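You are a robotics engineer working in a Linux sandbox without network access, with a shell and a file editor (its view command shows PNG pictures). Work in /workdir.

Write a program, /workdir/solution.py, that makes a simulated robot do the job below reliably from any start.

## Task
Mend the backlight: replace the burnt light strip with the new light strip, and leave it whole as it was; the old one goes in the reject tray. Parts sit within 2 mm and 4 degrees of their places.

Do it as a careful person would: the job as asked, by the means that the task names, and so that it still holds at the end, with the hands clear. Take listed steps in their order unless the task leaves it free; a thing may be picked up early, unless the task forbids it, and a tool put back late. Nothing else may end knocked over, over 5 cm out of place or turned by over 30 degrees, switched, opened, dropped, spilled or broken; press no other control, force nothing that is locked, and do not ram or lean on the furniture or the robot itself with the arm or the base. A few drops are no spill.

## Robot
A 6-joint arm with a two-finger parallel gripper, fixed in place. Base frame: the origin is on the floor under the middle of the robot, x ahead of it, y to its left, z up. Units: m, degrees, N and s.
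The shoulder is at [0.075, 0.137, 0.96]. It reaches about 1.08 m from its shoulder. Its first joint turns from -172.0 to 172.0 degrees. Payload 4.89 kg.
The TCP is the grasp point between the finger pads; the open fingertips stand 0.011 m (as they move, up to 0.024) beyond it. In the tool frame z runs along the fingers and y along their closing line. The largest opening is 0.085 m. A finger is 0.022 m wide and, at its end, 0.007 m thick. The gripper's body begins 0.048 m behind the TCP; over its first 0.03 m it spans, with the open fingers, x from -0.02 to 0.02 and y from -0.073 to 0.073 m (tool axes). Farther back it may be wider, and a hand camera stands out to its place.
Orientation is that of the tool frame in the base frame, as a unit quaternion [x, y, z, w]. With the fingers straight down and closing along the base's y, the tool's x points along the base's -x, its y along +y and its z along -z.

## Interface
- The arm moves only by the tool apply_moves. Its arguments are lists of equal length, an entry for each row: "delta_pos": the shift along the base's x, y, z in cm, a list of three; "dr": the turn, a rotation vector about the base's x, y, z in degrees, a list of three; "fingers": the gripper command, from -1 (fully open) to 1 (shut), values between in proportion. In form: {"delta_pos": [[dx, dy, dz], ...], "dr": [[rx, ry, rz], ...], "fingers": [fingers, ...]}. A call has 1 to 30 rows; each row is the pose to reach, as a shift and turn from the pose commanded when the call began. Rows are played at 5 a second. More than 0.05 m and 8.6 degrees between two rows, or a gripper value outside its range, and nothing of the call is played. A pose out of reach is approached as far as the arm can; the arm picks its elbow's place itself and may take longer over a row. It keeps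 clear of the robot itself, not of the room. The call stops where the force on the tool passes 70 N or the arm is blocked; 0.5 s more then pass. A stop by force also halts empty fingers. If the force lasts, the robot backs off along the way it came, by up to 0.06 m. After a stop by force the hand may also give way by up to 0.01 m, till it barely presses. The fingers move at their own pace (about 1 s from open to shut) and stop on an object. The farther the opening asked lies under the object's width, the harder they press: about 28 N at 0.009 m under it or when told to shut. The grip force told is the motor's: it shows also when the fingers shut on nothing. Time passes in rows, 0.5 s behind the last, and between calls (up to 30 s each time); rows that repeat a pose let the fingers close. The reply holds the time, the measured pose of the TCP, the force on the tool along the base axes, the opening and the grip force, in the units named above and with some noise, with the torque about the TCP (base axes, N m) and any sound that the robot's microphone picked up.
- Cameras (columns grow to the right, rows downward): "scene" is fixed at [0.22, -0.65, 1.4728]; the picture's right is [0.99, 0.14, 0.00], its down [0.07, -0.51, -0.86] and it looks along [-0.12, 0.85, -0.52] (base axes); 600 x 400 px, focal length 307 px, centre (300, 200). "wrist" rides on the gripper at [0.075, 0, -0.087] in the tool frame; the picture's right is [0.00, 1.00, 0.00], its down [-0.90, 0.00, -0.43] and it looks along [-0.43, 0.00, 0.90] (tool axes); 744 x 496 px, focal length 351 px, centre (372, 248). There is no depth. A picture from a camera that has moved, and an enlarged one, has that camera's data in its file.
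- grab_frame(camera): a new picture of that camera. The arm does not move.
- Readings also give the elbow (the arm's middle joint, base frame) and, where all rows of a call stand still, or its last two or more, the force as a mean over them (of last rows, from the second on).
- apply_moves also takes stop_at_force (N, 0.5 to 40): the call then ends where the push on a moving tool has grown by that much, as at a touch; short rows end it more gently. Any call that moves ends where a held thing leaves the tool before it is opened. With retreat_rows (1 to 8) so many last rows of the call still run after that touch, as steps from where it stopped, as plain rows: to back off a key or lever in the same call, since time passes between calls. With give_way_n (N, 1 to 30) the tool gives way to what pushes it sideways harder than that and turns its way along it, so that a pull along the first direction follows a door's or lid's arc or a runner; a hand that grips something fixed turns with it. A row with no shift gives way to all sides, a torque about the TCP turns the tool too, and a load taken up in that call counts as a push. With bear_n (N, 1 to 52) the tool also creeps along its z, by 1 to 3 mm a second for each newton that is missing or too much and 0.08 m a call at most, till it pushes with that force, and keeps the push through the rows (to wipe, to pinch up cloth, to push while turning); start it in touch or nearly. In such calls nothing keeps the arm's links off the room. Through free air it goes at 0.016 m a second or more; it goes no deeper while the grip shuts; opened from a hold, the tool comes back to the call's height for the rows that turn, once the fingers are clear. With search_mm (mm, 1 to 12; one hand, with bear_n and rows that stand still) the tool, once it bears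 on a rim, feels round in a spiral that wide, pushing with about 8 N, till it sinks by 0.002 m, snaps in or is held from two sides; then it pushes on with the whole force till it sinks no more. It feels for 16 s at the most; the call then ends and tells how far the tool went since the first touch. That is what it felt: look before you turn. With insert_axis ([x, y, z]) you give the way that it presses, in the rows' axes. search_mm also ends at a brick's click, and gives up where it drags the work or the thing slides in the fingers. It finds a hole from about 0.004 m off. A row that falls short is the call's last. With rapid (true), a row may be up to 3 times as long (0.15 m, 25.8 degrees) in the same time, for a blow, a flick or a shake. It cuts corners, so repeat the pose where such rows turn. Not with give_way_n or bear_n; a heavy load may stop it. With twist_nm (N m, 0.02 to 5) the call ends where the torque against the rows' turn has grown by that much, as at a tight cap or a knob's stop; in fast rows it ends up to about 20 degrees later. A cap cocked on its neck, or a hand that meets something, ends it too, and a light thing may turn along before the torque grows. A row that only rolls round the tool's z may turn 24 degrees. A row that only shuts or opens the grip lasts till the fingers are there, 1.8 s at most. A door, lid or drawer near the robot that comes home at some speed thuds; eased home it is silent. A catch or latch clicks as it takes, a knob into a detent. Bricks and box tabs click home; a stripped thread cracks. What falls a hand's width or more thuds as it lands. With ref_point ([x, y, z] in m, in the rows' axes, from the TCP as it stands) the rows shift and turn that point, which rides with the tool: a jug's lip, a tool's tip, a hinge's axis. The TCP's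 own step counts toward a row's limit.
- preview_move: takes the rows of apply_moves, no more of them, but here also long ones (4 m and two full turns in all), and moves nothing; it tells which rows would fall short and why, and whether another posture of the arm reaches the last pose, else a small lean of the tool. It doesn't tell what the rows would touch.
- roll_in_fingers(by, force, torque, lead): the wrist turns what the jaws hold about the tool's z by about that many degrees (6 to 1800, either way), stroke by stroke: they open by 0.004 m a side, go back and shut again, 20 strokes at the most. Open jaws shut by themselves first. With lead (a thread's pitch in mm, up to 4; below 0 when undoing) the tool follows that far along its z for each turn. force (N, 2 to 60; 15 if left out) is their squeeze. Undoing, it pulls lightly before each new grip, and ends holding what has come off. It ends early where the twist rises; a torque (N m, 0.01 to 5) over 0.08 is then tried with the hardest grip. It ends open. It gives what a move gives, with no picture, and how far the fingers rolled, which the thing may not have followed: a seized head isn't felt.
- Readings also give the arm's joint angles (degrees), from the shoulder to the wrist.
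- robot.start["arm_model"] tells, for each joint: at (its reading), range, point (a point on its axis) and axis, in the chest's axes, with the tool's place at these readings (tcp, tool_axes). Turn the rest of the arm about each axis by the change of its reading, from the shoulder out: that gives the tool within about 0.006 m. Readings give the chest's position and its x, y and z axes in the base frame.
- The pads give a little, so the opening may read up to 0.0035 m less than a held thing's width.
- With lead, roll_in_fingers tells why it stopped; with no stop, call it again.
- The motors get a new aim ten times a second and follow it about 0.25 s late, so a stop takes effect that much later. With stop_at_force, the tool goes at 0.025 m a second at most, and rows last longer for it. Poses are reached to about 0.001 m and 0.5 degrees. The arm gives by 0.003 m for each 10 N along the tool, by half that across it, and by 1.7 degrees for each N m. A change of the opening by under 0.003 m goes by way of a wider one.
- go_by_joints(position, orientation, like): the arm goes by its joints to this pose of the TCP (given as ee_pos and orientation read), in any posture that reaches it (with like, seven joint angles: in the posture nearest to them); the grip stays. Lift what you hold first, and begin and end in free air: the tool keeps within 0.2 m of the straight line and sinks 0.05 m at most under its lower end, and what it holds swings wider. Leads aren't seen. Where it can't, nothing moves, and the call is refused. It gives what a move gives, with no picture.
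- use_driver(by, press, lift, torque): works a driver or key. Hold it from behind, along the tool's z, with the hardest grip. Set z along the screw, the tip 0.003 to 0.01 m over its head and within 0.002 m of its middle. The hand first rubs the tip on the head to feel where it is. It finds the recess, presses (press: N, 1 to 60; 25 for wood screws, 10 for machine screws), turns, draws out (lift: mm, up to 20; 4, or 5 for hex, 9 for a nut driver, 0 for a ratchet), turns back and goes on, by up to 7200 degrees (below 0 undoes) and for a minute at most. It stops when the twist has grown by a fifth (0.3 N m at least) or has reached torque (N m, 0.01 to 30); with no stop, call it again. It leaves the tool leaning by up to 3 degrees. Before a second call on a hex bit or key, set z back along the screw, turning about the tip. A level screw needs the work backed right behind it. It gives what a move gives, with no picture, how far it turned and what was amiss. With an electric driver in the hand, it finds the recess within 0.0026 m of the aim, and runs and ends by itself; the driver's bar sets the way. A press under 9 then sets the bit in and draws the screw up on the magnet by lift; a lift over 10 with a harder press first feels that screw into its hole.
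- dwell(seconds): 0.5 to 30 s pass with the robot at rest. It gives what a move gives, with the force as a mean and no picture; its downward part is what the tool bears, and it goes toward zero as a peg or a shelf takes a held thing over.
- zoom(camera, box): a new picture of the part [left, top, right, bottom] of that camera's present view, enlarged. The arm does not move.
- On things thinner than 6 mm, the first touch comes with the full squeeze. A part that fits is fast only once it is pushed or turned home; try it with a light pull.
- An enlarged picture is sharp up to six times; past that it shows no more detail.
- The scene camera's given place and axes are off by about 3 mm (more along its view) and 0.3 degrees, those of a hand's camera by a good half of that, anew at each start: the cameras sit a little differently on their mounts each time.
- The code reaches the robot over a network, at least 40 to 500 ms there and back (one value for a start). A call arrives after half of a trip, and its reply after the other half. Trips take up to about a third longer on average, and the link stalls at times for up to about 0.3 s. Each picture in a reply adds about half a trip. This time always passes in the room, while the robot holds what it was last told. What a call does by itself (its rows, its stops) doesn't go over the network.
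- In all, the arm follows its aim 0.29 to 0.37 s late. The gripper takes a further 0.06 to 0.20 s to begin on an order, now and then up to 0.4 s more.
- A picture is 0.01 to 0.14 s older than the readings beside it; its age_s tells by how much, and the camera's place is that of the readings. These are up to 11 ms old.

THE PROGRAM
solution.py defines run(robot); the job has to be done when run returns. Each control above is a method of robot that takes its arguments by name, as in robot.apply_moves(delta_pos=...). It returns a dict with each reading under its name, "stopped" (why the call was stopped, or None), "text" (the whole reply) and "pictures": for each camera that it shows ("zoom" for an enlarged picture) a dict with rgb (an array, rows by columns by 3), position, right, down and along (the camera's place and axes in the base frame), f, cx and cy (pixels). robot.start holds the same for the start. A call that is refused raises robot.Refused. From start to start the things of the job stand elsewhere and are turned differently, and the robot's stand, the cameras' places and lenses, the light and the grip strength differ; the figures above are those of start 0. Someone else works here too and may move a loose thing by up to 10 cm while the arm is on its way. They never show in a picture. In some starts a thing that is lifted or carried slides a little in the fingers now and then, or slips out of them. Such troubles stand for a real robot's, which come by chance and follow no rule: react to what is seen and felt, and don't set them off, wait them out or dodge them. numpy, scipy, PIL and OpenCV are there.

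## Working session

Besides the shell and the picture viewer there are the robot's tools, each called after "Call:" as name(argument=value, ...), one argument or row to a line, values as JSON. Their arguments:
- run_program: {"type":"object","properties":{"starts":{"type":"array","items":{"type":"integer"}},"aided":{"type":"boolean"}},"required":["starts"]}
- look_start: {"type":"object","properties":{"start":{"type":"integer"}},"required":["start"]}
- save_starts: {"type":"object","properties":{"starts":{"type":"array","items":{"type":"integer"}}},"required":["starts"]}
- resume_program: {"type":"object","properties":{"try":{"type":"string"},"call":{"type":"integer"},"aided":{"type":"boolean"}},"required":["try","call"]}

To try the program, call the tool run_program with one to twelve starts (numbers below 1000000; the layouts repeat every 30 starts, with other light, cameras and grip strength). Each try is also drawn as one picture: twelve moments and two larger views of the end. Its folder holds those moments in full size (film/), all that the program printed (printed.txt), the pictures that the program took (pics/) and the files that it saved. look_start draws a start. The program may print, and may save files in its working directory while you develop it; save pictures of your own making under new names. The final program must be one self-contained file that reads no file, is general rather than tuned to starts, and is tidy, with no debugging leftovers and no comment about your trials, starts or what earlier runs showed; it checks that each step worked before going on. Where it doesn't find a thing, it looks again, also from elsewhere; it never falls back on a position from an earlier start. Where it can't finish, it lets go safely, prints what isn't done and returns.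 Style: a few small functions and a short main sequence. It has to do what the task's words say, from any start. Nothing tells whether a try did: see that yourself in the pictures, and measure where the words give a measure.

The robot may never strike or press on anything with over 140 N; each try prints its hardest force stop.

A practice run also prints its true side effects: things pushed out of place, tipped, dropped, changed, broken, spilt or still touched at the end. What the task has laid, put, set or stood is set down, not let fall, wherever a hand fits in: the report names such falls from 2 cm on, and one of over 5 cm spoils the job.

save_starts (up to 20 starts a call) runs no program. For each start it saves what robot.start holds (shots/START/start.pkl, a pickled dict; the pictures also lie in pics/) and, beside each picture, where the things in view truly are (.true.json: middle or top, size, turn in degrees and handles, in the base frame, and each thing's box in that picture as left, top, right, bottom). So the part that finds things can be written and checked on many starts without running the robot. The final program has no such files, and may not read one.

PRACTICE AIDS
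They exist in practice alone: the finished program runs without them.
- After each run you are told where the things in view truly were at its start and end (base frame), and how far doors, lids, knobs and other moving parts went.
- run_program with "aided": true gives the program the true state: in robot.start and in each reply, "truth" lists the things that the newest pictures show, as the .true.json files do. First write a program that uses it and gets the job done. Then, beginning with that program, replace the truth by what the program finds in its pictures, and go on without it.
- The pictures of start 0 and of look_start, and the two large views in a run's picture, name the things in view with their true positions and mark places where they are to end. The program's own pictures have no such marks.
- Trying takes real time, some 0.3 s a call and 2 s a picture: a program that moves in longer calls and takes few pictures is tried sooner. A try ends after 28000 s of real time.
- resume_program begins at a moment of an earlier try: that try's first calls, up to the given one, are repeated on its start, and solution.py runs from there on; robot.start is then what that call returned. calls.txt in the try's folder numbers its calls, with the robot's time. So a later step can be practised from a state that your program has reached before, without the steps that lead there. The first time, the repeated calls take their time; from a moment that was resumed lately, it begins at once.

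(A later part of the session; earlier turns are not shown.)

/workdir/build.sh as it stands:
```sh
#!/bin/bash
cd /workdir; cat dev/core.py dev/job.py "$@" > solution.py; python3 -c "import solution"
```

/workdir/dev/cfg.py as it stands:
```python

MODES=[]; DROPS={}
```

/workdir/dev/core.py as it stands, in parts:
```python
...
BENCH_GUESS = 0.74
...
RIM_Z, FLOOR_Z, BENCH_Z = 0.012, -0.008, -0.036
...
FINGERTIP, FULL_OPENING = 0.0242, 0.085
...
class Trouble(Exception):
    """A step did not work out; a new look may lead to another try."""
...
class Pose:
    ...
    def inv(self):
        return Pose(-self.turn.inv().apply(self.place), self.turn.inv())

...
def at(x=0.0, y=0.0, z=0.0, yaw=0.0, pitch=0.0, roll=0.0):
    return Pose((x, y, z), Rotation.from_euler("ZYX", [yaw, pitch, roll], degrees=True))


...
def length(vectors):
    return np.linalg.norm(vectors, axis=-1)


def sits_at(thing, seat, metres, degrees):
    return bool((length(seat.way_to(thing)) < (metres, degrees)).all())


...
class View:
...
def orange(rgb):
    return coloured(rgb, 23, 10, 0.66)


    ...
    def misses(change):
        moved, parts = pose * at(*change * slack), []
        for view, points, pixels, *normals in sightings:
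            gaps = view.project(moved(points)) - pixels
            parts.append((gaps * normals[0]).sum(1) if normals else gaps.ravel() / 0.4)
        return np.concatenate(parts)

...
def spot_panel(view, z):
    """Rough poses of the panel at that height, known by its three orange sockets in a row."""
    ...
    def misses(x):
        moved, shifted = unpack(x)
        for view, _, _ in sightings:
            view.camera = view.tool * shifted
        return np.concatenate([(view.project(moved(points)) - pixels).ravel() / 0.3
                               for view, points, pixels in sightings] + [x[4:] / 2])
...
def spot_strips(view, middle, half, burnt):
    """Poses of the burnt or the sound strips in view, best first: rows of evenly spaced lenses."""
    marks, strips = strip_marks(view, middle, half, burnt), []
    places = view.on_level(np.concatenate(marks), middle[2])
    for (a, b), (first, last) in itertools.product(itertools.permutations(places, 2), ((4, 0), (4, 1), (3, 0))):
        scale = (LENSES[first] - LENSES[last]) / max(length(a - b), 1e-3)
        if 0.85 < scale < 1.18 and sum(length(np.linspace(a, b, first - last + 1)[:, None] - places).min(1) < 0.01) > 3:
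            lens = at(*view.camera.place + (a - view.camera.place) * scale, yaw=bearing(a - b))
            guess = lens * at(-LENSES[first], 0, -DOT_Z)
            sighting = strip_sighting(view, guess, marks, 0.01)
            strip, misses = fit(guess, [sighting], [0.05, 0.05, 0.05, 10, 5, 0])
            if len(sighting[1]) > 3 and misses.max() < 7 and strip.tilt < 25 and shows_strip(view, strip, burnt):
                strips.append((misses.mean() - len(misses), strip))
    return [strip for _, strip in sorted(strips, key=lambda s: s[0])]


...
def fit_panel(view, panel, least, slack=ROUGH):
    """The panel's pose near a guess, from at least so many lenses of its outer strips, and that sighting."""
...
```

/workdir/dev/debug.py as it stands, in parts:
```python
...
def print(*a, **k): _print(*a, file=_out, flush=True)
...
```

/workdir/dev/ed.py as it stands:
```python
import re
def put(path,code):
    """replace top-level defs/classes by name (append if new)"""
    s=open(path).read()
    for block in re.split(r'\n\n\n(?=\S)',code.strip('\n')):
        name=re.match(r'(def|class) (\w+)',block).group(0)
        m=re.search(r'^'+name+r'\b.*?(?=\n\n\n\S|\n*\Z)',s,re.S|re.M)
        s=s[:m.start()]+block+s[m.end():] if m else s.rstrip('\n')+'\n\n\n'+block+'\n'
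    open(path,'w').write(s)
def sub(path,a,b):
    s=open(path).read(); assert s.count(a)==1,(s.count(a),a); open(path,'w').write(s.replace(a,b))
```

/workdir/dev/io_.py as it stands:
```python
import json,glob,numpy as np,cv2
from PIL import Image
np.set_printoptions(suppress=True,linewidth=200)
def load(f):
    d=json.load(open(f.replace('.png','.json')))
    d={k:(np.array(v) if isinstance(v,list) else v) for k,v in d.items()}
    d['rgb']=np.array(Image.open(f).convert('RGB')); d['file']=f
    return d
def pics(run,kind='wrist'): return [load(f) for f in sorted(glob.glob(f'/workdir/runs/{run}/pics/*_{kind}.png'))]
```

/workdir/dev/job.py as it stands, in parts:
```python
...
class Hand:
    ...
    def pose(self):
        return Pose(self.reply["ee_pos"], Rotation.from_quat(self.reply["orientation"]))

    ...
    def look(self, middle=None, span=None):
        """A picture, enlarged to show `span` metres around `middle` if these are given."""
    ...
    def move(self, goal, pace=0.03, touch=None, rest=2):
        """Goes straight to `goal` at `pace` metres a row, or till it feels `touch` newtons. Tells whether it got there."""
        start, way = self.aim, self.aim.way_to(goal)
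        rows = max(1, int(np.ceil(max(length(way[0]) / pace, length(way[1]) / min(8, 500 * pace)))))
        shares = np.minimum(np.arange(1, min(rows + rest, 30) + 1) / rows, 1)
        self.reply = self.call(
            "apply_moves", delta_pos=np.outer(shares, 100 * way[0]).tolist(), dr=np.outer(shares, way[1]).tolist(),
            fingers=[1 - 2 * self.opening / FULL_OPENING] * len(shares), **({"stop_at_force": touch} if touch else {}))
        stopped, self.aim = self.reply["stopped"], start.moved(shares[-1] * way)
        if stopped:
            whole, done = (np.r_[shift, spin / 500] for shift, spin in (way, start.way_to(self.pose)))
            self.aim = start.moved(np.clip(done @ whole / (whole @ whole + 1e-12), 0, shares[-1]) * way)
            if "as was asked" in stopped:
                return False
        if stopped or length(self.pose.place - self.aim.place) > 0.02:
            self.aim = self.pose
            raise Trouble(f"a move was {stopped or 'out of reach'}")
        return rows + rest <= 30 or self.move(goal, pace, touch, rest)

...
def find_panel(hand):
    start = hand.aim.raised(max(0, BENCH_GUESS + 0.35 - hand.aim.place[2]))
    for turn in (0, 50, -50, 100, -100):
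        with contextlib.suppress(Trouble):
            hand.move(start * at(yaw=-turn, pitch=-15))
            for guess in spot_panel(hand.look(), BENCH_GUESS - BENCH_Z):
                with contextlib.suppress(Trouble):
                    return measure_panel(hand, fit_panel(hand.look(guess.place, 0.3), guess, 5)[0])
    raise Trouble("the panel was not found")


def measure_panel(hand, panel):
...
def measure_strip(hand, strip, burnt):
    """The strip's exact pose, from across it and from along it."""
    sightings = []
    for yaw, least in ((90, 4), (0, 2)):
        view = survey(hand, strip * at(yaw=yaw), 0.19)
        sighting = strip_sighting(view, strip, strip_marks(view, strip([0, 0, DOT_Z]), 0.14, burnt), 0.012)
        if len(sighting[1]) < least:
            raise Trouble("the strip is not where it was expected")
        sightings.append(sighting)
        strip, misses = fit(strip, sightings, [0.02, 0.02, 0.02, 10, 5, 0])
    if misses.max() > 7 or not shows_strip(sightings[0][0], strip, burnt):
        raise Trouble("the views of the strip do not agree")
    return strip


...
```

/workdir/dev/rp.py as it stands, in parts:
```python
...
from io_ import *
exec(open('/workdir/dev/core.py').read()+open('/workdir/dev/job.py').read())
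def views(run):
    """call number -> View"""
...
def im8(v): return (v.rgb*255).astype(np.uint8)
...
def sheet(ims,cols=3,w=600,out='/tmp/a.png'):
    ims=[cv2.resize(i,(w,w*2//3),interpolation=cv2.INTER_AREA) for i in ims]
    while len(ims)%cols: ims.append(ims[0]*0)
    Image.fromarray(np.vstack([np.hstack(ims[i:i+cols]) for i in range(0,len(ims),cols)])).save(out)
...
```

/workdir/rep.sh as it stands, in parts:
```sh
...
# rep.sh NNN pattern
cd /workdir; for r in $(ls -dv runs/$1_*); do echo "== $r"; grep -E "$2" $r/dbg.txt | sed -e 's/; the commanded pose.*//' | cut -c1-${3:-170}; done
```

Call:
run_program(
  starts=[31],
  aided=true,
)

```text
start 31: the program ran to its end; ended at 6 s after 3 calls; force stops 0; side effects: none; picture: runs/022_start31/film.png
truly, at the start (base frame, m): light strip middle [0.513, 0.513, 0.779], turned -45.0 degrees; new light strip middle [0.375, 0.735, 0.757], turned 45.0 degrees; light strip middle [0.598, 0.598, 0.779], turned -45.0 degrees; support pin middle [0.454, 0.571, 0.783], turned -45.0 degrees; support pin middle [0.571, 0.454, 0.783], turned -45.0 degrees; support pin middle [0.497, 0.613, 0.783], turned -45.0 degrees; support pin middle [0.539, 0.656, 0.783], turned -45.0 degrees; burnt light strip middle [0.555, 0.555, 0.779], turned -45.0 degrees; reject tray top [0.784, 0.35, 0.744], turned -42.0 degrees
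truly, at the end (base frame, m): light strip middle [0.513, 0.513, 0.779], turned -45.0 degrees; new light strip middle [0.375, 0.735, 0.757], turned 45.0 degrees; light strip middle [0.598, 0.598, 0.779], turned -45.0 degrees; support pin middle [0.454, 0.571, 0.783], turned -45.0 degrees; support pin middle [0.571, 0.454, 0.783], turned -45.0 degrees; support pin middle [0.497, 0.613, 0.783], turned -45.0 degrees; support pin middle [0.613, 0.497, 0.783], turned -45.0 degrees; support pin middle [0.656, 0.539, 0.783], turned -45.0 degrees; burnt light strip middle [0.555, 0.555, 0.779], turned -45.0 degrees; reject tray top [0.784, 0.35, 0.744], turned -42.0 degrees
0 [[0.0006, 0.0006, -0.0012], [0.1137, -0.0605, 0.015]]  
50 [[0.0002, 0.0002, 0.0001], [0.0581, 0.1511, -5.9052]] time_s: 3.5
ee_pos: [0.0535, 0.4423, 1.0901]
orientation: [-0.372, 0.919, 0.05, 0.12]
force: [-0.3, 0.0, -0.3]
ft_torque: [0.02, 0.0, 0.01]
width: 0.0853
gripper_force: 0.1
joint angles: [77.8, -14.3, 0.0, 114.6, 113.0, 98.1, 32.8]
elbow: [0.033, -0.1015, 1.3727]
out of reach, approached as far as the arm can: row 7 (row 7: the arm would meet the robot's body; short by 0.001 m and 6.0 degrees)
joints allow a turn about the tool's z of: [0.0, -200.0]
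chest position: [0.0001, 0.0, 0.9601]
chest axes: [[1.0, 0.0, 0.0], [0.0, 1.0, 0.0], [0.0, 0.0, 1.0]] ['stopped', 'text', 'time_s', 'ee_pos', 'orientation', 'force', 'ft_torque', 'width', 'gripper_force', 'joint angles', 'elbow', 'out of reach, approached as far as the arm can', "joints allow a turn about the tool's z of", 'chest position', 'chest axes', 'truth', 'pictures']
0 [[0.001, -0.0008, 0.0006], [-0.1761, -0.0755, -5.6897]]
```

```bash
cd /workdir && for r in $(ls -dv runs/02[01]_* runs/018_*); do echo -n "${r#runs/} p$(grep -c ' pop' $r/dbg.txt)s$(grep -c ' snap' $r/dbg.txt); "; done; echo; cat > /tmp/t.py <<'E'
exec(open('/workdir/dev/rp.py').read())
V=views('021_start29'); F=V.frame
for e in V.log[163:169]+V.log[181:195]+V.log[237:243]: print(e['n'],e['name'][:5],e['time_s'],np.round(F.inv()(e['ee_pos'])*1e3,1),np.round(F.inv()(V.log[e['n']]['aim'])*1e3,1),e['force'],e['width'],e['heard'],(e['stopped'] or '')[:80])
E
python3 /tmp/t.py
```

```text
018_start12 p2s2; 018_start13 p2s2; 018_start14 p2s2; 018_start15 p2s2; 018_start16 p2s2; 018_start17 p2s2; 018_start18 p2s2; 018_start19 p2s2; 018_start20 p2s2; 018_start21 p2s2; 018_start22 p2s2; 018_start23 p2s2; 020_start2 p2s2; 020_start7 p2s2; 020_start9 p2s2; 020_start24 p2s2; 021_start25 p2s2; 021_start26 p2s2; 021_start27 p2s2; 021_start28 p2s2; 021_start29 p3s3; 021_start30 p2s2; 021_start31 p2s0; 021_start32 p2s2; 021_start33 p2s2; 021_start34 p2s2; 021_start35 p2s2; 021_start36 p2s2; 
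164 apply 305.4 [80.9 -0.1 39.1] [80.8 -0.6 39.4] [-0.6, 0.1, -0.1] 0.0087 None 
165 apply 307.7 [80.9 -0.4 35.3] [80.8 -0.5 35.3] [-0.5, 0.9, 0.4] 0.0087 None 
166 apply 309.3 [80.8 -0.4 33.5] [80.8 -0.5 33.5] [1.0, -1.1, 0.0] 0.0087 None stopped in row 4: the force on the tool changed by as much as was asked; the com
167 apply 313.2 [81.1 -0.4 27.5] [80.8 -0.5 27.5] [0.8, 0.9, 1.0] 0.0087 snap stopped in row 16: the force on the tool changed by as much as was asked; the co
168 apply 316.2 [81.1 -0.4 27.5] [80.8 -0.5 27.5] [0.2, 0.6, 0.6] 0.0196 None 
169 apply 318.1 [80.7  0.3 38.4] [80.8 -0.5 39.5] [-0.4, 0.4, 1.2] 0.0196 None 
182 apply 341.3 [82.5  0.1 26.6] [82.1 -0.2 27.3] [0.1, -1.1, 0.0] 0.0206 None 
183 apply 343.8 [82.5  0.1 26.6] [82.1 -0.2 27.3] [0.4, -0.4, 1.0] 0.0088 None 
184 apply 347.8 [81.7  0.6 41. ] [82.1 -0.2 41.3] [-0.1, -0.3, -0.3] 0.0088 pop 
185 apply 349.1 [81.7  0.4 62.4] [82.1 -0.2 62. ] [1.0, 0.6, 0.2] 0.0088 None 
186 apply 350.7 [83.   0.3 62. ] [82.7 -0.2 62. ] [0.6, -0.1, -1.0] 0.0088 None 
187 grab_ 350.7 [83.   0.3 62. ] [82.7 -0.2 62. ] [0.6, -0.1, -1.0] 0.0088 None 
188 apply 353.1 [83.3 -0.4 43.4] [83.2 -0.2 43.5] [0.5, 0.3, -0.6] 0.0088 None 
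189 zoom 353.1 [83.3 -0.4 43.4] [83.2 -0.2 43.5] [0.5, 0.3, -0.6] 0.0088 None 
190 apply 355.1 [85.  -0.4 40.6] [84.4 -0.2 41.2] [0.2, -0.2, -0.7] 0.0088 None 
191 apply 357.4 [84.2  0.1 37.2] [84.3 -0.1 37.2] [-0.5, 1.1, -0.9] 0.0088 None 
192 apply 359.4 [84.1 -0.  32.9] [84.3 -0.1 32.9] [1.0, -0.3, -0.5] 0.0088 None stopped in row 7: the force on the tool changed by as much as was asked; the com
193 apply 363.6 [84.3 -0.2 26.1] [84.4 -0.2 19.7] [0.9, -2.9, 11.0] 0.0088 snap 
194 apply 366.9 [84.2 -0.2 26.1] [84.4 -0.2 19.7] [-1.0, -0.7, -0.7] 0.0196 None 
195 apply 368.9 [84.7  0.3 32.3] [84.4 -0.2 31.7] [0.0, -0.2, 0.1] 0.0196 None 
238 apply 446.3 [-82.3  -0.4  41.7] [-82.8  -0.   41.8] [0.0, -0.1, -0.6] 0.0088 None 
239 apply 448.6 [-82.6   0.1  37.7] [-82.7   0.   37.7] [-0.9, 0.2, 0.0] 0.0088 None 
240 apply 450.9 [-83.    0.3  32.6] [-82.8   0.   32.6] [0.2, 0.2, 0.4] 0.0088 None stopped in row 8: the force on the tool changed by as much as was asked; the com
241 apply 454.9 [-82.7   0.3  26.6] [-82.8  -0.   20.3] [-1.1, -1.9, 12.1] 0.0088 snap 
242 apply 457.6 [-82.7   0.3  26.6] [-82.8  -0.   20.3] [-0.3, 0.0, -0.1] 0.0195 None 
243 apply 459.6 [-82.5   0.3  32.5] [-82.8  -0.   32.3] [0.8, 0.0, 0.2] 0.0195 None 
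```

```bash
cd /workdir && python3 - <<'E'
import sys; sys.path.insert(0,'/workdir/dev')
from ed import *
C,J,D='/workdir/dev/core.py','/workdir/dev/job.py','/workdir/dev/debug.py'
sub(J,'''        if stopped or length(self.pose.place - self.aim.place) > 0.02:
            self.aim = self.pose
            raise Trouble(f"a move was {stopped or 'out of reach'}")
''','''        if stopped or "out of reach" in self.reply["text"]:
            self.aim = self.pose
            raise Trouble(f"a move was {stopped or 'out of reach'}")
        if rest and self.opening == FULL_OPENING and not sits_at(self.pose, self.aim, 0.004, 1.2):
            self.aim = self.pose
''')
sub(J,'''            hand.move(start * at(yaw=-turn, pitch=-15))
            for guess in spot_panel(hand.look(), BENCH_GUESS - BENCH_Z):
                with contextlib.suppress(Trouble):
                    return measure_panel(hand, fit_panel(hand.look(guess.place, 0.3), guess, 5)[0])
''','''            hand.move(start * at(yaw=-turn, pitch=-15))
        for guess in spot_panel(hand.look(), BENCH_GUESS - BENCH_Z):
            with contextlib.suppress(Trouble):
                return measure_panel(hand, fit_panel(hand.look(guess.place, 0.3), guess, 5)[0])
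''')
sub(J,'if misses.max() > 7 or not shows_strip','if np.median(misses) > 2.5 or not shows_strip')
sub(C,'misses.max() < 7 and strip.tilt < 25','misses.mean() < 3 and strip.tilt < 25')
E
cat > /tmp/t.py <<'E'
exec(open('/workdir/dev/rp.py').read())
ims=[]
for r in sorted(glob.glob('/workdir/runs/02[01]_*')):
    V=views(r.split('/')[-1])
    if V.log[2]['name']!='zoom' or V.log[4]['name']!='grab_frame': 
        print(r,[e['name'][0] for e in V.log[:8]])
        if V.log[2]['name']!='zoom':
            v=V[2]; im=im8(v); im[orange(v.rgb)>0]=(0,255,0); ims.append(im)
sheet(ims,2,744)
E
python3 /tmp/t.py
```

```text
/workdir/runs/020_start24 ['a', 'g', 'a', 'g', 'z', 'a', 'g', 'a']
/workdir/runs/021_start25 ['a', 'g', 'a', 'g', 'z', 'a', 'g', 'a']
/workdir/runs/021_start27 ['a', 'g', 'a', 'g', 'z', 'a', 'g', 'a']
/workdir/runs/021_start31 ['a', 'g', 'a', 'g', 'z', 'a', 'g', 'a']
/workdir/runs/021_start32 ['a', 'g', 'a', 'g', 'z', 'a', 'g', 'a']
/workdir/runs/021_start33 ['a', 'g', 'a', 'g', 'z', 'a', 'g', 'a']
/workdir/runs/021_start34 ['a', 'g', 'a', 'g', 'z', 'a', 'g', 'a']
```

View /tmp/a.png

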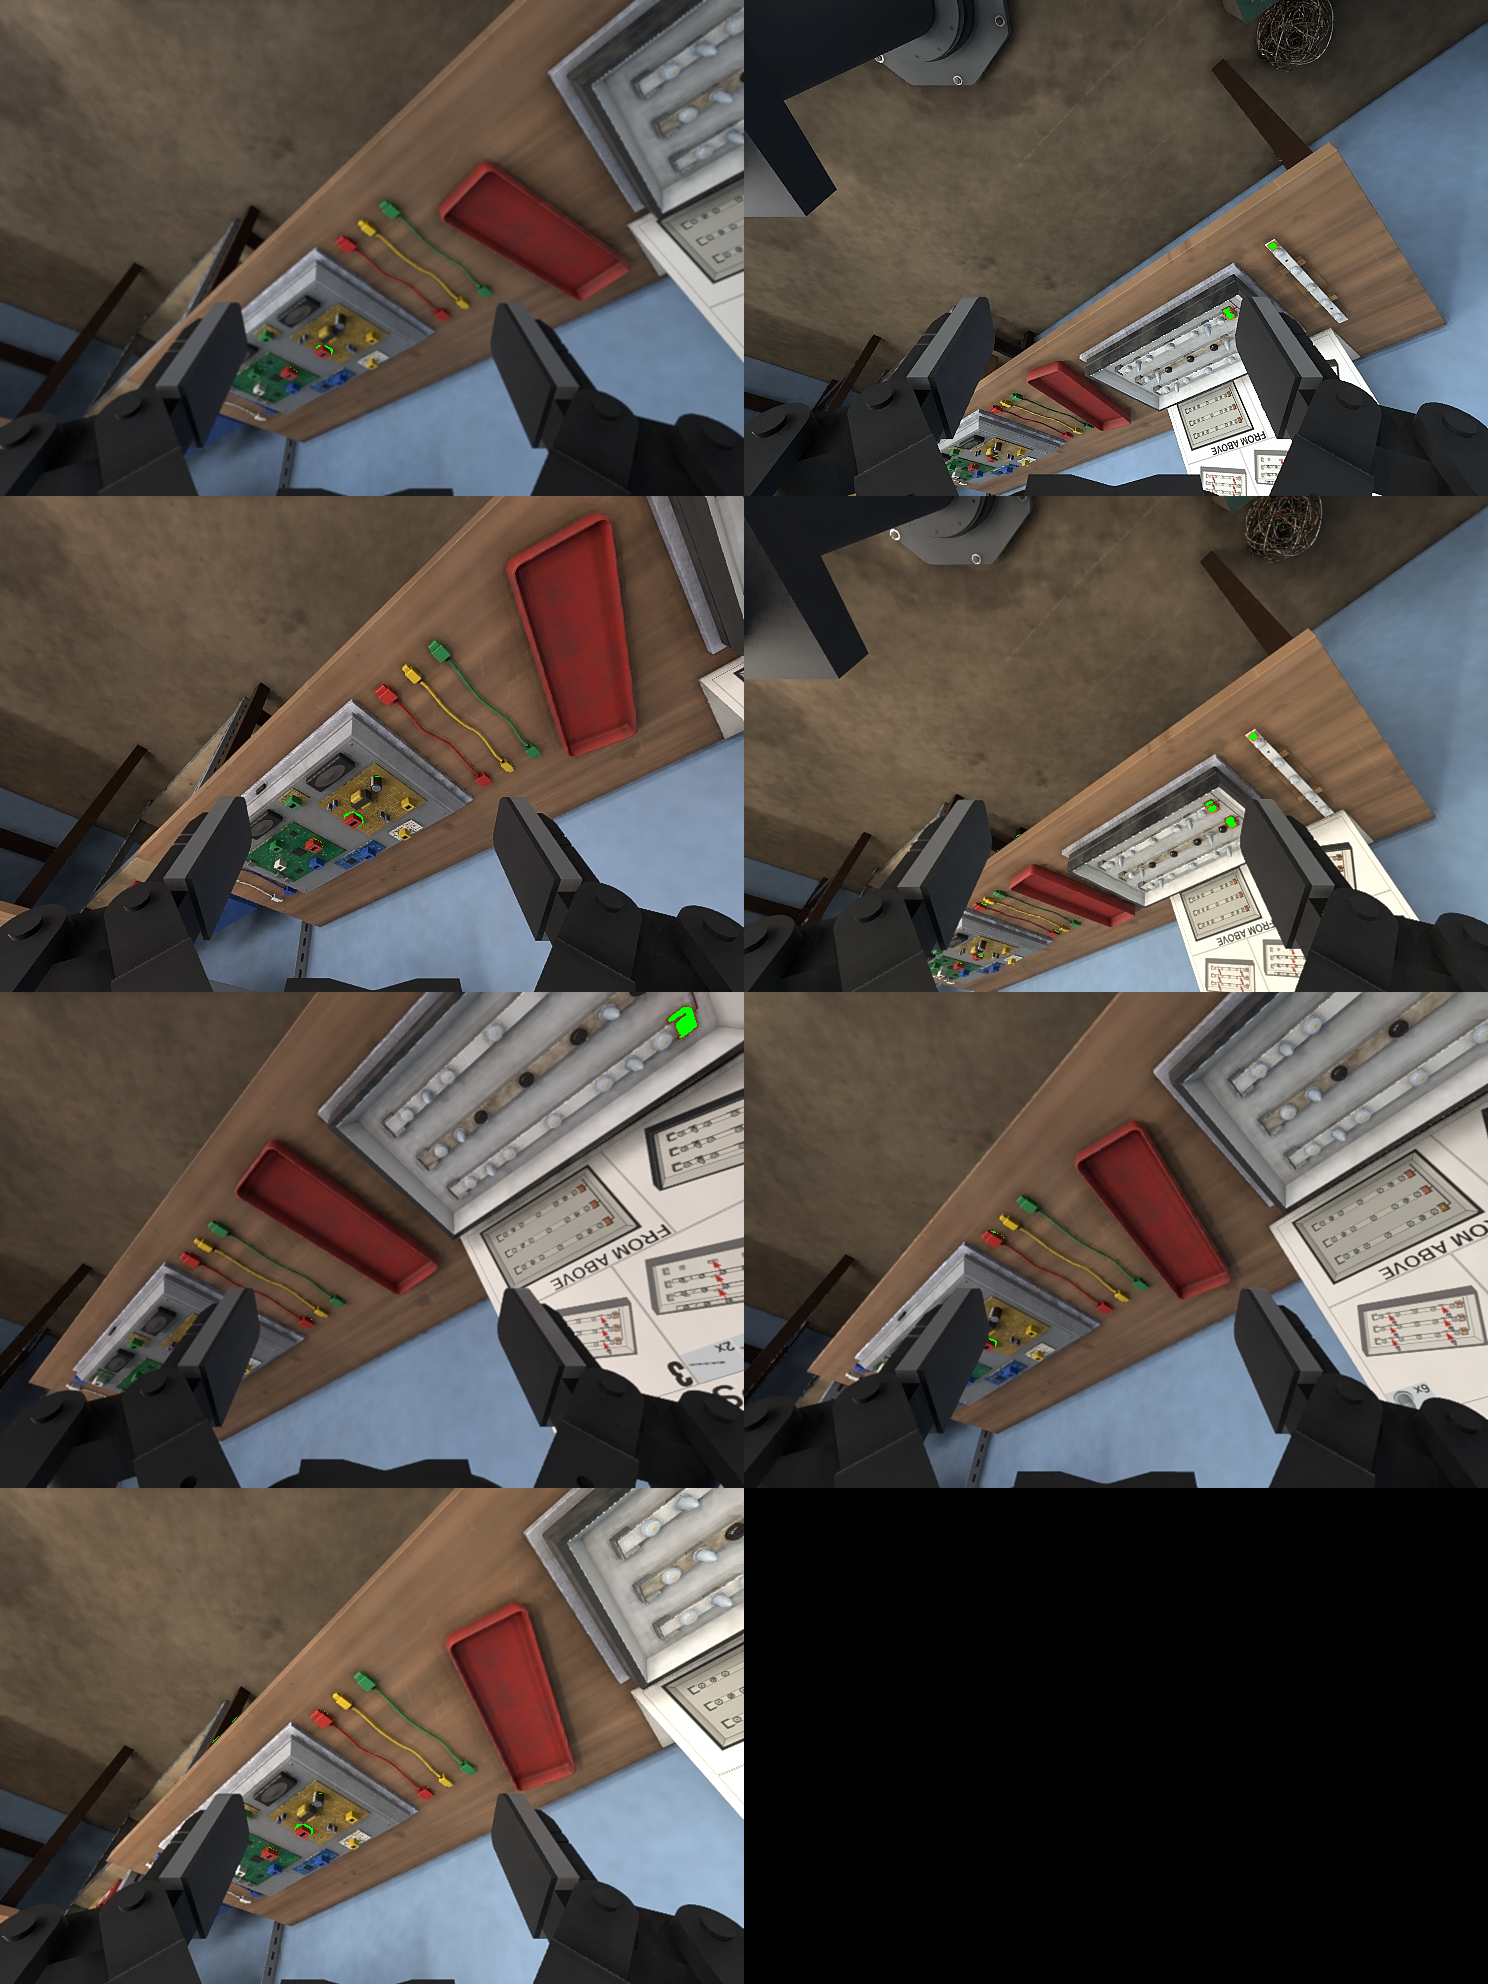

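```bash
cd /workdir && python3 - <<'E'
import sys; sys.path.insert(0,'/workdir/dev')
from ed import *
C,J,D='/workdir/dev/core.py','/workdir/dev/job.py','/workdir/dev/debug.py'
sub(J,'for turn in (0, 50, -50, 100, -100):','for swing, turn in itertools.product((0, -25, 25), (0, 45, -45, 90)):')
sub(J,'hand.move(start * at(yaw=-turn, pitch=-15))','hand.move(at(yaw=swing) * start * at(yaw=-turn, pitch=-15))')
E
echo -e "\nMODES=['new','new','old','tray']; DROPS={'new':2}" > dev/cfg.py; ./build.sh dev/debug.py dev/cfg.py
```

```text
(no output)
```

Call:
run_program(
  starts=[31,37,38,39,40,41,42,43],
  aided=true,
)

```text
start 31: the program ran to its end; ended at 531 s after 325 calls; force stops 0; side effects: none; picture: runs/023_start31/film.png
truly, at the start (base frame, m): light strip middle [0.513, 0.513, 0.779], turned -45.0 degrees; new light strip middle [0.375, 0.735, 0.757], turned 45.0 degrees; light strip middle [0.598, 0.598, 0.779], turned -45.0 degrees; support pin middle [0.454, 0.571, 0.783], turned -45.0 degrees; support pin middle [0.571, 0.454, 0.783], turned -45.0 degrees; support pin middle [0.497, 0.613, 0.783], turned -45.0 degrees; support pin middle [0.539, 0.656, 0.783], turned -45.0 degrees; burnt light strip middle [0.555, 0.555, 0.779], turned -45.0 degrees; reject tray top [0.784, 0.35, 0.744], turned -42.0 degrees
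truly, at the end (base frame, m): light strip middle [0.513, 0.513, 0.779], turned -45.0 degrees; new light strip middle [0.555, 0.555, 0.779], turned -45.0 degrees; light strip middle [0.598, 0.598, 0.779], turned -45.0 degrees; support pin middle [0.454, 0.571, 0.783], turned -45.0 degrees; support pin middle [0.571, 0.454, 0.783], turned -45.0 degrees; support pin middle [0.497, 0.614, 0.783], turned -45.0 degrees; support pin middle [0.614, 0.497, 0.782], turned -44.0 degrees; support pin middle [0.539, 0.656, 0.783], turned -45.0 degrees; support pin middle [0.656, 0.539, 0.783], turned -45.0 degrees; burnt light strip middle [0.785, 0.351, 0.749], turned 48.0 degrees; reject tray top [0.784, 0.35, 0.744], turned -42.0 degrees; backlight panel middle [0.555, 0.555, 0.769], turned -45.0 degrees; leaflet middle [0.671, 0.767, 0.883], turned -44.0 degrees; reject tray middle [0.784, 0.35, 0.753], turned -42.0 degrees; green loom middle [0.859, 0.251, 0.743]; green plug middle [0.776, 0.168, 0.745], turned -45.0 degrees

start 37: the program ran to its end; ended at 710 s after 372 calls; force stops 0; side effects: none; picture: runs/023_start37/film.png
truly, at the start (base frame, m): light strip middle [0.442, 0.371, 0.779], turned -45.0 degrees; new light strip middle [0.304, 0.594, 0.757], turned 45.0 degrees; light strip middle [0.527, 0.456, 0.779], turned -45.0 degrees; support pin middle [0.384, 0.43, 0.783], turned -45.0 degrees; support pin middle [0.5, 0.313, 0.783], turned -45.0 degrees; support pin middle [0.426, 0.472, 0.783], turned -45.0 degrees; support pin middle [0.543, 0.355, 0.783], turned -45.0 degrees; support pin middle [0.468, 0.514, 0.783], turned -45.0 degrees; support pin middle [0.585, 0.398, 0.783], turned -45.0 degrees; burnt light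 strip middle [0.484, 0.414, 0.779], turned -45.0 degrees; reject tray top [0.753, 0.284, 0.744], turned -46.0 degrees; backlight panel middle [0.484, 0.414, 0.769], turned -45.0 degrees
truly, at the end (base frame, m): light strip middle [0.446, 0.366, 0.779], turned -46.0 degrees; new light strip middle [0.489, 0.408, 0.779], turned -46.0 degrees; light strip middle [0.532, 0.449, 0.779], turned -46.0 degrees; support pin middle [0.388, 0.425, 0.783], turned -46.0 degrees; support pin middle [0.504, 0.307, 0.783], turned -46.0 degrees; support pin middle [0.431, 0.467, 0.783], turned -45.0 degrees; support pin middle [0.546, 0.349, 0.782], turned -46.0 degrees; support pin middle [0.474, 0.509, 0.783], turned -46.0 degrees; support pin middle [0.589, 0.391, 0.783], turned -46.0 degrees; burnt light strip middle [0.753, 0.286, 0.749], turned 44.0 degrees; reject tray top [0.753, 0.284, 0.744], turned -46.0 degrees; backlight panel middle [0.489, 0.408, 0.769], turned -46.0 degrees; leaflet middle [0.65, 0.579, 0.883], turned -45.0 degrees; reject tray middle [0.753, 0.284, 0.753], turned -46.0 degrees; green loom middle [0.789, 0.109, 0.743]; green plug middle [0.871, 0.192, 0.745], turned -45.0 degrees

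start 38: the program ran to its end; ended at 438 s after 270 calls; force stops 0; side effects: bl pin2 on the floor; picture: runs/023_start38/film.png
truly, at the start (base frame, m): light strip middle [0.477, 0.548, 0.779], turned -45.0 degrees; new light strip middle [0.339, 0.771, 0.757], turned 45.0 degrees; light strip middle [0.562, 0.633, 0.779], turned -45.0 degrees; support pin middle [0.419, 0.606, 0.783], turned -45.0 degrees; support pin middle [0.536, 0.49, 0.783], turned -45.0 degrees; support pin middle [0.461, 0.649, 0.783], turned -45.0 degrees; support pin middle [0.578, 0.532, 0.783], turned -45.0 degrees; support pin middle [0.504, 0.691, 0.783], turned -45.0 degrees; support pin middle [0.62, 0.575, 0.783], turned -45.0 degrees; burnt light strip middle [0.52, 0.591, 0.779], turned -45.0 degrees; reject tray top [0.735, 0.367, 0.744], turned -43.0 degrees; backlight panel middle [0.52, 0.591, 0.769], turned -45.0 degrees; reject tray middle [0.735, 0.367, 0.753], turned -43.0 degrees; green plug middle [0.741, 0.204, 0.745], turned -45.0 degrees
truly, at the end (base frame, m): light strip middle [0.477, 0.548, 0.779], turned -45.0 degrees; new light strip middle [0.52, 0.59, 0.779], turned -45.0 degrees; light strip middle [0.562, 0.633, 0.779], turned -45.0 degrees; support pin middle [0.357, 0.242, 0.006], turned 3.0 degrees; support pin middle [0.504, 0.691, 0.783], turned -45.0 degrees; support pin middle [0.62, 0.575, 0.783], turned -45.0 degrees; burnt light strip middle [0.566, 0.444, 0.793], turned 0.0 degrees; backlight panel middle [0.52, 0.591, 0.769], turned -45.0 degrees; reject tray middle [0.735, 0.367, 0.753], turned -43.0 degrees; leaflet middle [0.685, 0.756, 0.883], turned -45.0 degrees

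start 39: the program ran to its end; ended at 475 s after 294 calls; force stops 0; side effects: none; picture: runs/023_start39/film.png
truly, at the start (base frame, m): light strip middle [0.513, 0.513, 0.779], turned -45.0 degrees; new light strip middle [0.375, 0.735, 0.757], turned 45.0 degrees; light strip middle [0.598, 0.598, 0.779], turned -45.0 degrees; support pin middle [0.454, 0.571, 0.783], turned -45.0 degrees; support pin middle [0.571, 0.454, 0.783], turned -45.0 degrees; support pin middle [0.613, 0.497, 0.783], turned -45.0 degrees; support pin middle [0.656, 0.539, 0.783], turned -45.0 degrees; burnt light strip middle [0.555, 0.555, 0.779], turned -45.0 degrees; reject tray top [0.822, 0.403, 0.744], turned -47.0 degrees; green plug middle [0.776, 0.168, 0.745], turned -45.0 degrees; yellow plug middle [0.808, 0.136, 0.745], turned -45.0 degrees
truly, at the end (base frame, m): light strip middle [0.516, 0.508, 0.779], turned -46.0 degrees; new light strip middle [0.403, 0.707, 0.745], turned 39.0 degrees; light strip middle [0.602, 0.592, 0.779], turned -46.0 degrees; support pin middle [0.688, 0.403, 0.796], turned -1.0 degrees; support pin middle [0.545, 0.651, 0.783], turned -46.0 degrees; burnt light strip middle [0.606, 0.405, 0.793], turned -1.0 degrees; reject tray top [0.822, 0.403, 0.744], turned -47.0 degrees; backlight panel middle [0.56, 0.55, 0.769], turned -46.0 degrees; leaflet middle [0.719, 0.722, 0.883], turned -44.0 degrees

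start 40: the program ran to its end; ended at 555 s after 326 calls; force stops 0; side effects: none; picture: runs/023_start40/film.png
truly, at the start (base frame, m): light strip middle [0.477, 0.477, 0.779], turned -45.0 degrees; new light strip middle [0.339, 0.7, 0.757], turned 45.0 degrees; light strip middle [0.562, 0.562, 0.779], turned -45.0 degrees; support pin middle [0.419, 0.536, 0.783], turned -45.0 degrees; support pin middle [0.536, 0.419, 0.783], turned -45.0 degrees; support pin middle [0.461, 0.578, 0.783], turned -45.0 degrees; support pin middle [0.578, 0.461, 0.783], turned -45.0 degrees; support pin middle [0.504, 0.621, 0.783], turned -45.0 degrees; support pin middle [0.62, 0.504, 0.783], turned -45.0 degrees; burnt light strip middle [0.52, 0.52, 0.779], turned -45.0 degrees; reject tray top [0.726, 0.279, 0.744], turned -49.0 degrees; backlight panel middle [0.52, 0.52, 0.769], turned -45.0 degrees; reject tray middle [0.726, 0.279, 0.753], turned -49.0 degrees; leaflet middle [0.665, 0.685, 0.883], turned -46.0 degrees
truly, at the end (base frame, m): light strip middle [0.477, 0.476, 0.779], turned -45.0 degrees; new light strip middle [0.364, 0.674, 0.745], turned 42.0 degrees; light strip middle [0.562, 0.56, 0.779], turned -45.0 degrees; support pin middle [0.648, 0.371, 0.796], turned -1.0 degrees; burnt light strip middle [0.566, 0.372, 0.793], turned 0.0 degrees; reject tray top [0.726, 0.279, 0.744], turned -49.0 degrees; backlight panel middle [0.519, 0.518, 0.769], turned -45.0 degrees; leaflet middle [0.665, 0.685, 0.883], turned -46.0 degrees

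start 41: the program ran to its end; ended at 429 s after 253 calls; force stops 0; side effects: none; picture: runs/023_start41/film.png
truly, at the start (base frame, m): light strip middle [0.548, 0.477, 0.779], turned -45.0 degrees; new light strip middle [0.41, 0.7, 0.757], turned 45.0 degrees; light strip middle [0.633, 0.562, 0.779], turned -45.0 degrees; support pin middle [0.49, 0.536, 0.783], turned -45.0 degrees; support pin middle [0.606, 0.419, 0.783], turned -45.0 degrees; support pin middle [0.532, 0.578, 0.783], turned -45.0 degrees; support pin middle [0.649, 0.462, 0.783], turned -45.0 degrees; support pin middle [0.574, 0.621, 0.783], turned -45.0 degrees; support pin middle [0.691, 0.504, 0.783], turned -45.0 degrees; burnt light strip middle [0.59, 0.52, 0.779], turned -45.0 degrees; reject tray top [0.805, 0.301, 0.744], turned -40.0 degrees; backlight panel middle [0.59, 0.52, 0.769], turned -45.0 degrees
truly, at the end (base frame, m): light strip middle [0.55, 0.48, 0.779], turned -45.0 degrees; new light strip middle [0.592, 0.522, 0.782], turned -45.0 degrees; light strip middle [0.635, 0.565, 0.779], turned -45.0 degrees; support pin middle [0.609, 0.421, 0.783], turned -44.0 degrees; support pin middle [0.552, 0.502, 0.774], turned 74.0 degrees; support pin middle [0.695, 0.416, 0.774], turned -71.0 degrees; support pin middle [0.576, 0.623, 0.783], turned -45.0 degrees; support pin middle [0.693, 0.506, 0.783], turned -45.0 degrees; burnt light strip middle [0.639, 0.376, 0.793], turned 0.0 degrees; reject tray top [0.805, 0.301, 0.744], turned -40.0 degrees; reject tray middle [0.805, 0.301, 0.753], turned -40.0 degrees; green loom middle [0.895, 0.216, 0.743]; green plug middle [0.812, 0.133, 0.745], turned -45.0 degrees; yellow loom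 middle [0.926, 0.184, 0.743]; yellow plug middle [0.844, 0.101, 0.745], turned -45.0 degrees; red loom middle [0.958, 0.152, 0.743]

start 42: the program ran to its end; ended at 517 s after 301 calls; force stops 0; side effects: none; picture: runs/023_start42/film.png
truly, at the start (base frame, m): light strip middle [0.442, 0.442, 0.779], turned -45.0 degrees; new light strip middle [0.304, 0.665, 0.757], turned 45.0 degrees; light strip middle [0.527, 0.527, 0.779], turned -45.0 degrees; support pin middle [0.384, 0.5, 0.783], turned -45.0 degrees; support pin middle [0.5, 0.384, 0.783], turned -45.0 degrees; support pin middle [0.426, 0.543, 0.783], turned -45.0 degrees; support pin middle [0.543, 0.426, 0.783], turned -45.0 degrees; support pin middle [0.468, 0.585, 0.783], turned -45.0 degrees; support pin middle [0.585, 0.469, 0.783], turned -45.0 degrees; burnt light strip middle [0.484, 0.484, 0.779], turned -45.0 degrees; reject tray top [0.707, 0.251, 0.744], turned -50.0 degrees; backlight panel middle [0.484, 0.484, 0.769], turned -45.0 degrees
truly, at the end (base frame, m): light strip middle [0.442, 0.442, 0.779], turned -45.0 degrees; new light strip middle [0.484, 0.485, 0.779], turned -45.0 degrees; light strip middle [0.527, 0.527, 0.779], turned -45.0 degrees; support pin middle [0.383, 0.5, 0.783], turned -45.0 degrees; support pin middle [0.5, 0.384, 0.783], turned -45.0 degrees; support pin middle [0.426, 0.543, 0.782], turned -45.0 degrees; support pin middle [0.543, 0.426, 0.782], turned -45.0 degrees; support pin middle [0.468, 0.585, 0.783], turned -45.0 degrees; support pin middle [0.585, 0.469, 0.783], turned -45.0 degrees; burnt light strip middle [0.706, 0.254, 0.749], turned 40.0 degrees; reject tray top [0.707, 0.251, 0.744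], turned -50.0 degrees; backlight panel middle [0.484, 0.484, 0.769], turned -45.0 degrees; leaflet middle [0.637, 0.662, 0.883], turned -46.0 degrees; reject tray middle [0.707, 0.251, 0.753], turned -50.0 degrees; green loom middle [0.789, 0.18, 0.743]; green plug middle [0.706, 0.098, 0.745], turned -45.0 degrees

start 43: the program ran to its end; ended at 384 s after 210 calls; force stops 0; side effects: none; picture: runs/023_start43/film.png
truly, at the start (base frame, m): light strip middle [0.407, 0.407, 0.779], turned -45.0 degrees; new light strip middle [0.269, 0.629, 0.757], turned 45.0 degrees; light strip middle [0.491, 0.491, 0.779], turned -45.0 degrees; support pin middle [0.348, 0.465, 0.783], turned -45.0 degrees; support pin middle [0.465, 0.348, 0.783], turned -45.0 degrees; support pin middle [0.391, 0.507, 0.783], turned -45.0 degrees; support pin middle [0.507, 0.391, 0.783], turned -45.0 degrees; support pin middle [0.433, 0.55, 0.783], turned -45.0 degrees; support pin middle [0.55, 0.433, 0.783], turned -45.0 degrees; burnt light strip middle [0.449, 0.449, 0.779], turned -45.0 degrees; reject tray top [0.653, 0.254, 0.744], turned -52.0 degrees; backlight panel middle [0.449, 0.449, 0.769], turned -45.0 degrees; leaflet middle [0.603, 0.62, 0.883], turned -46.0 degrees
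truly, at the end (base frame, m): light strip middle [0.407, 0.406, 0.779], turned -45.0 degrees; new light strip middle [0.269, 0.629, 0.757], turned 45.0 degrees; light strip middle [0.491, 0.491, 0.779], turned -45.0 degrees; support pin middle [0.348, 0.465, 0.783], turned -45.0 degrees; support pin middle [0.465, 0.348, 0.783], turned -45.0 degrees; support pin middle [0.4, 0.389, 0.774], turned 105.0 degrees; support pin middle [0.518, 0.338, 0.774], turned 2.0 degrees; support pin middle [0.433, 0.55, 0.783], turned -45.0 degrees; support pin middle [0.55, 0.433, 0.783], turned -45.0 degrees; burnt light strip middle [0.475, 0.368, 0.79], turned -21.0 degrees; reject tray top [0.653, 0.254, 0.744], turned -52.0 degrees; reject tray middle [0.653, 0.254, 0.753], turned -52.0 degrees; green loom middle [0.753, 0.145, 0.743]; green plug middle [0.67, 0.062, 0.745], turned -45.0 degrees; yellow loom middle [0.785, 0.113, 0.743]; yellow plug middle [0.702, 0.03, 0.745], turned -45.0 degrees
```

```bash
cd /workdir; for r in $(ls -dv runs/023_*); do echo "== $r"; grep -E "MODE|TROUBLE|Stopped|left the|mended|Error" $r/dbg.txt | sed -e 's/; the commanded pose.*//' | cut -c1-170 | head -9; done
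```

```text
== runs/023_start31
MODE tray
  #254 418s (-227.3,23.2,49.4) F (0.0,0.2,-0.2) w 0.0002   FAKE the held thing left the tool
#232-254 discard_burnt_strip TROUBLE a move was FAKE: FAKE the held thing left the tool
Looking again: a move was FAKE: FAKE the held thing left the tool
The backlight is mended.
== runs/023_start37
MODE new
  #110 211s (141.7,-0.6,47.2) F (-0.5,0.3,0.4) w 0.0   FAKE the held thing left the tool
#93-110 lay_in_new_strip TROUBLE a move was FAKE: FAKE the held thing left the tool
Looking again: a move was FAKE: FAKE the held thing left the tool
#116-151 lay_in_new_strip TROUBLE the fingers find no room
  #193 364s (74.6,15.0,48.2) F (-0.6,-0.4,-0.4) w 0.0002   FAKE the held thing left the tool
#154-193 lay_in_new_strip TROUBLE a move was FAKE: FAKE the held thing left the tool
Looking again: a move was FAKE: FAKE the held thing left the tool
The backlight is mended.
== runs/023_start38
MODE old
  #78 132s (-135.3,71.0,48.4) F (0.2,0.1,1.4) w 0.0 thud, thud, thud  FAKE the held thing left the tool
#19-78 take_out_burnt_strip TROUBLE a move was FAKE: FAKE the held thing left the tool
Looking again: a move was FAKE: FAKE the held thing left the tool
#153-170 fasten TROUBLE a pin is missing
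#173-190 fasten TROUBLE a pin is missing
#193-210 fasten TROUBLE a pin is missing
#213-230 fasten TROUBLE a pin is missing
#233-250 fasten TROUBLE a pin is missing
== runs/023_start39
MODE new
  #111 186s (165.2,1.1,50.2) F (-0.4,-0.1,-0.1) w 0.0001   FAKE the held thing left the tool
#94-111 lay_in_new_strip TROUBLE a move was FAKE: FAKE the held thing left the tool
Looking again: a move was FAKE: FAKE the held thing left the tool
#117-139 lay_in_new_strip TROUBLE the part is not in the fingers as it should be
#145-180 lay_in_new_strip TROUBLE the fingers find no room
#183-218 lay_in_new_strip TROUBLE the fingers find no room
#221-256 lay_in_new_strip TROUBLE the fingers find no room
#259-294 lay_in_new_strip TROUBLE the fingers find no room
== runs/023_start40
MODE new
  #113 199s (164.4,2.8,48.1) F (-0.7,0.1,0.6) w 0.0   FAKE the held thing left the tool
#96-113 lay_in_new_strip TROUBLE a move was FAKE: FAKE the held thing left the tool
Looking again: a move was FAKE: FAKE the held thing left the tool
#122-129 measure_strip TROUBLE the views of the strip do not agree TRUE new(219.2,1.1,-30.5)h87t0 bur(-137.2,71.7,17.5)h45t0
#132-136 measure_strip TROUBLE the views of the strip do not agree TRUE new(219.2,1.1,-30.5)h87t0 bur(-137.2,71.7,17.5)h45t0
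#119-172 lay_in_new_strip TROUBLE the fingers find no room
#175-210 lay_in_new_strip TROUBLE the fingers find no room
#213-250 lay_in_new_strip TROUBLE the fingers find no room
== runs/023_start41
MODE old
  #76 125s (-137.1,71.2,49.5) F (-0.2,1.0,-0.2) w 0.0002   FAKE the held thing left the tool
#17-76 take_out_burnt_strip TROUBLE a move was FAKE: FAKE the held thing left the tool
Looking again: a move was FAKE: FAKE the held thing left the tool
#194-198 measure_strip TROUBLE the views of the strip do not agree TRUE new(0.2,-2.8,5.8)h0t96 bur(-136.3,67.1,16.8)h45t0
#189-209 lay_in_new_strip TROUBLE the new strip was not found
#216-220 measure_strip TROUBLE the views of the strip do not agree TRUE new(0.2,-2.8,5.8)h0t96 bur(-136.3,67.1,16.8)h45t0
#211-231 lay_in_new_strip TROUBLE the new strip was not found
#238-242 measure_strip TROUBLE the views of the strip do not agree TRUE new(0.2,-2.8,5.8)h0t96 bur(-136.3,67.1,16.8)h45t0
== runs/023_start42
MODE tray
  #251 430s (-228.5,37.3,49.4) F (-0.2,-0.1,0.7) w 0.0   FAKE the held thing left the tool
#229-251 discard_burnt_strip TROUBLE a move was FAKE: FAKE the held thing left the tool
Looking again: a move was FAKE: FAKE the held thing left the tool
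The backlight is mended.
== runs/023_start43
MODE old
  #76 128s (-123.1,65.4,48.6) F (1.0,1.2,-0.4) w 0.0   FAKE the held thing left the tool
#17-76 take_out_burnt_strip TROUBLE a move was FAKE: FAKE the held thing left the tool
Looking again: a move was FAKE: FAKE the held thing left the tool
#82-101 take_out_burnt_strip TROUBLE the part is not in the fingers as it should be
#110-112 measure_strip TROUBLE the strip is not where it was expected TRUE new(254.6,-0.0,-19.1)h90t0 bur(-75.6,38.9,13.9)h24t47
#119-122 measure_strip TROUBLE the strip is not where it was expected TRUE new(254.6,-0.0,-19.1)h90t0 bur(-75.6,38.9,13.9)h24t47
#129-132 measure_strip TROUBLE the strip is not where it was expected TRUE new(254.6,-0.0,-19.1)h90t0 bur(-75.6,38.9,13.9)h24t47
#107-132 take_out_burnt_strip TROUBLE the burnt strip was not found
```

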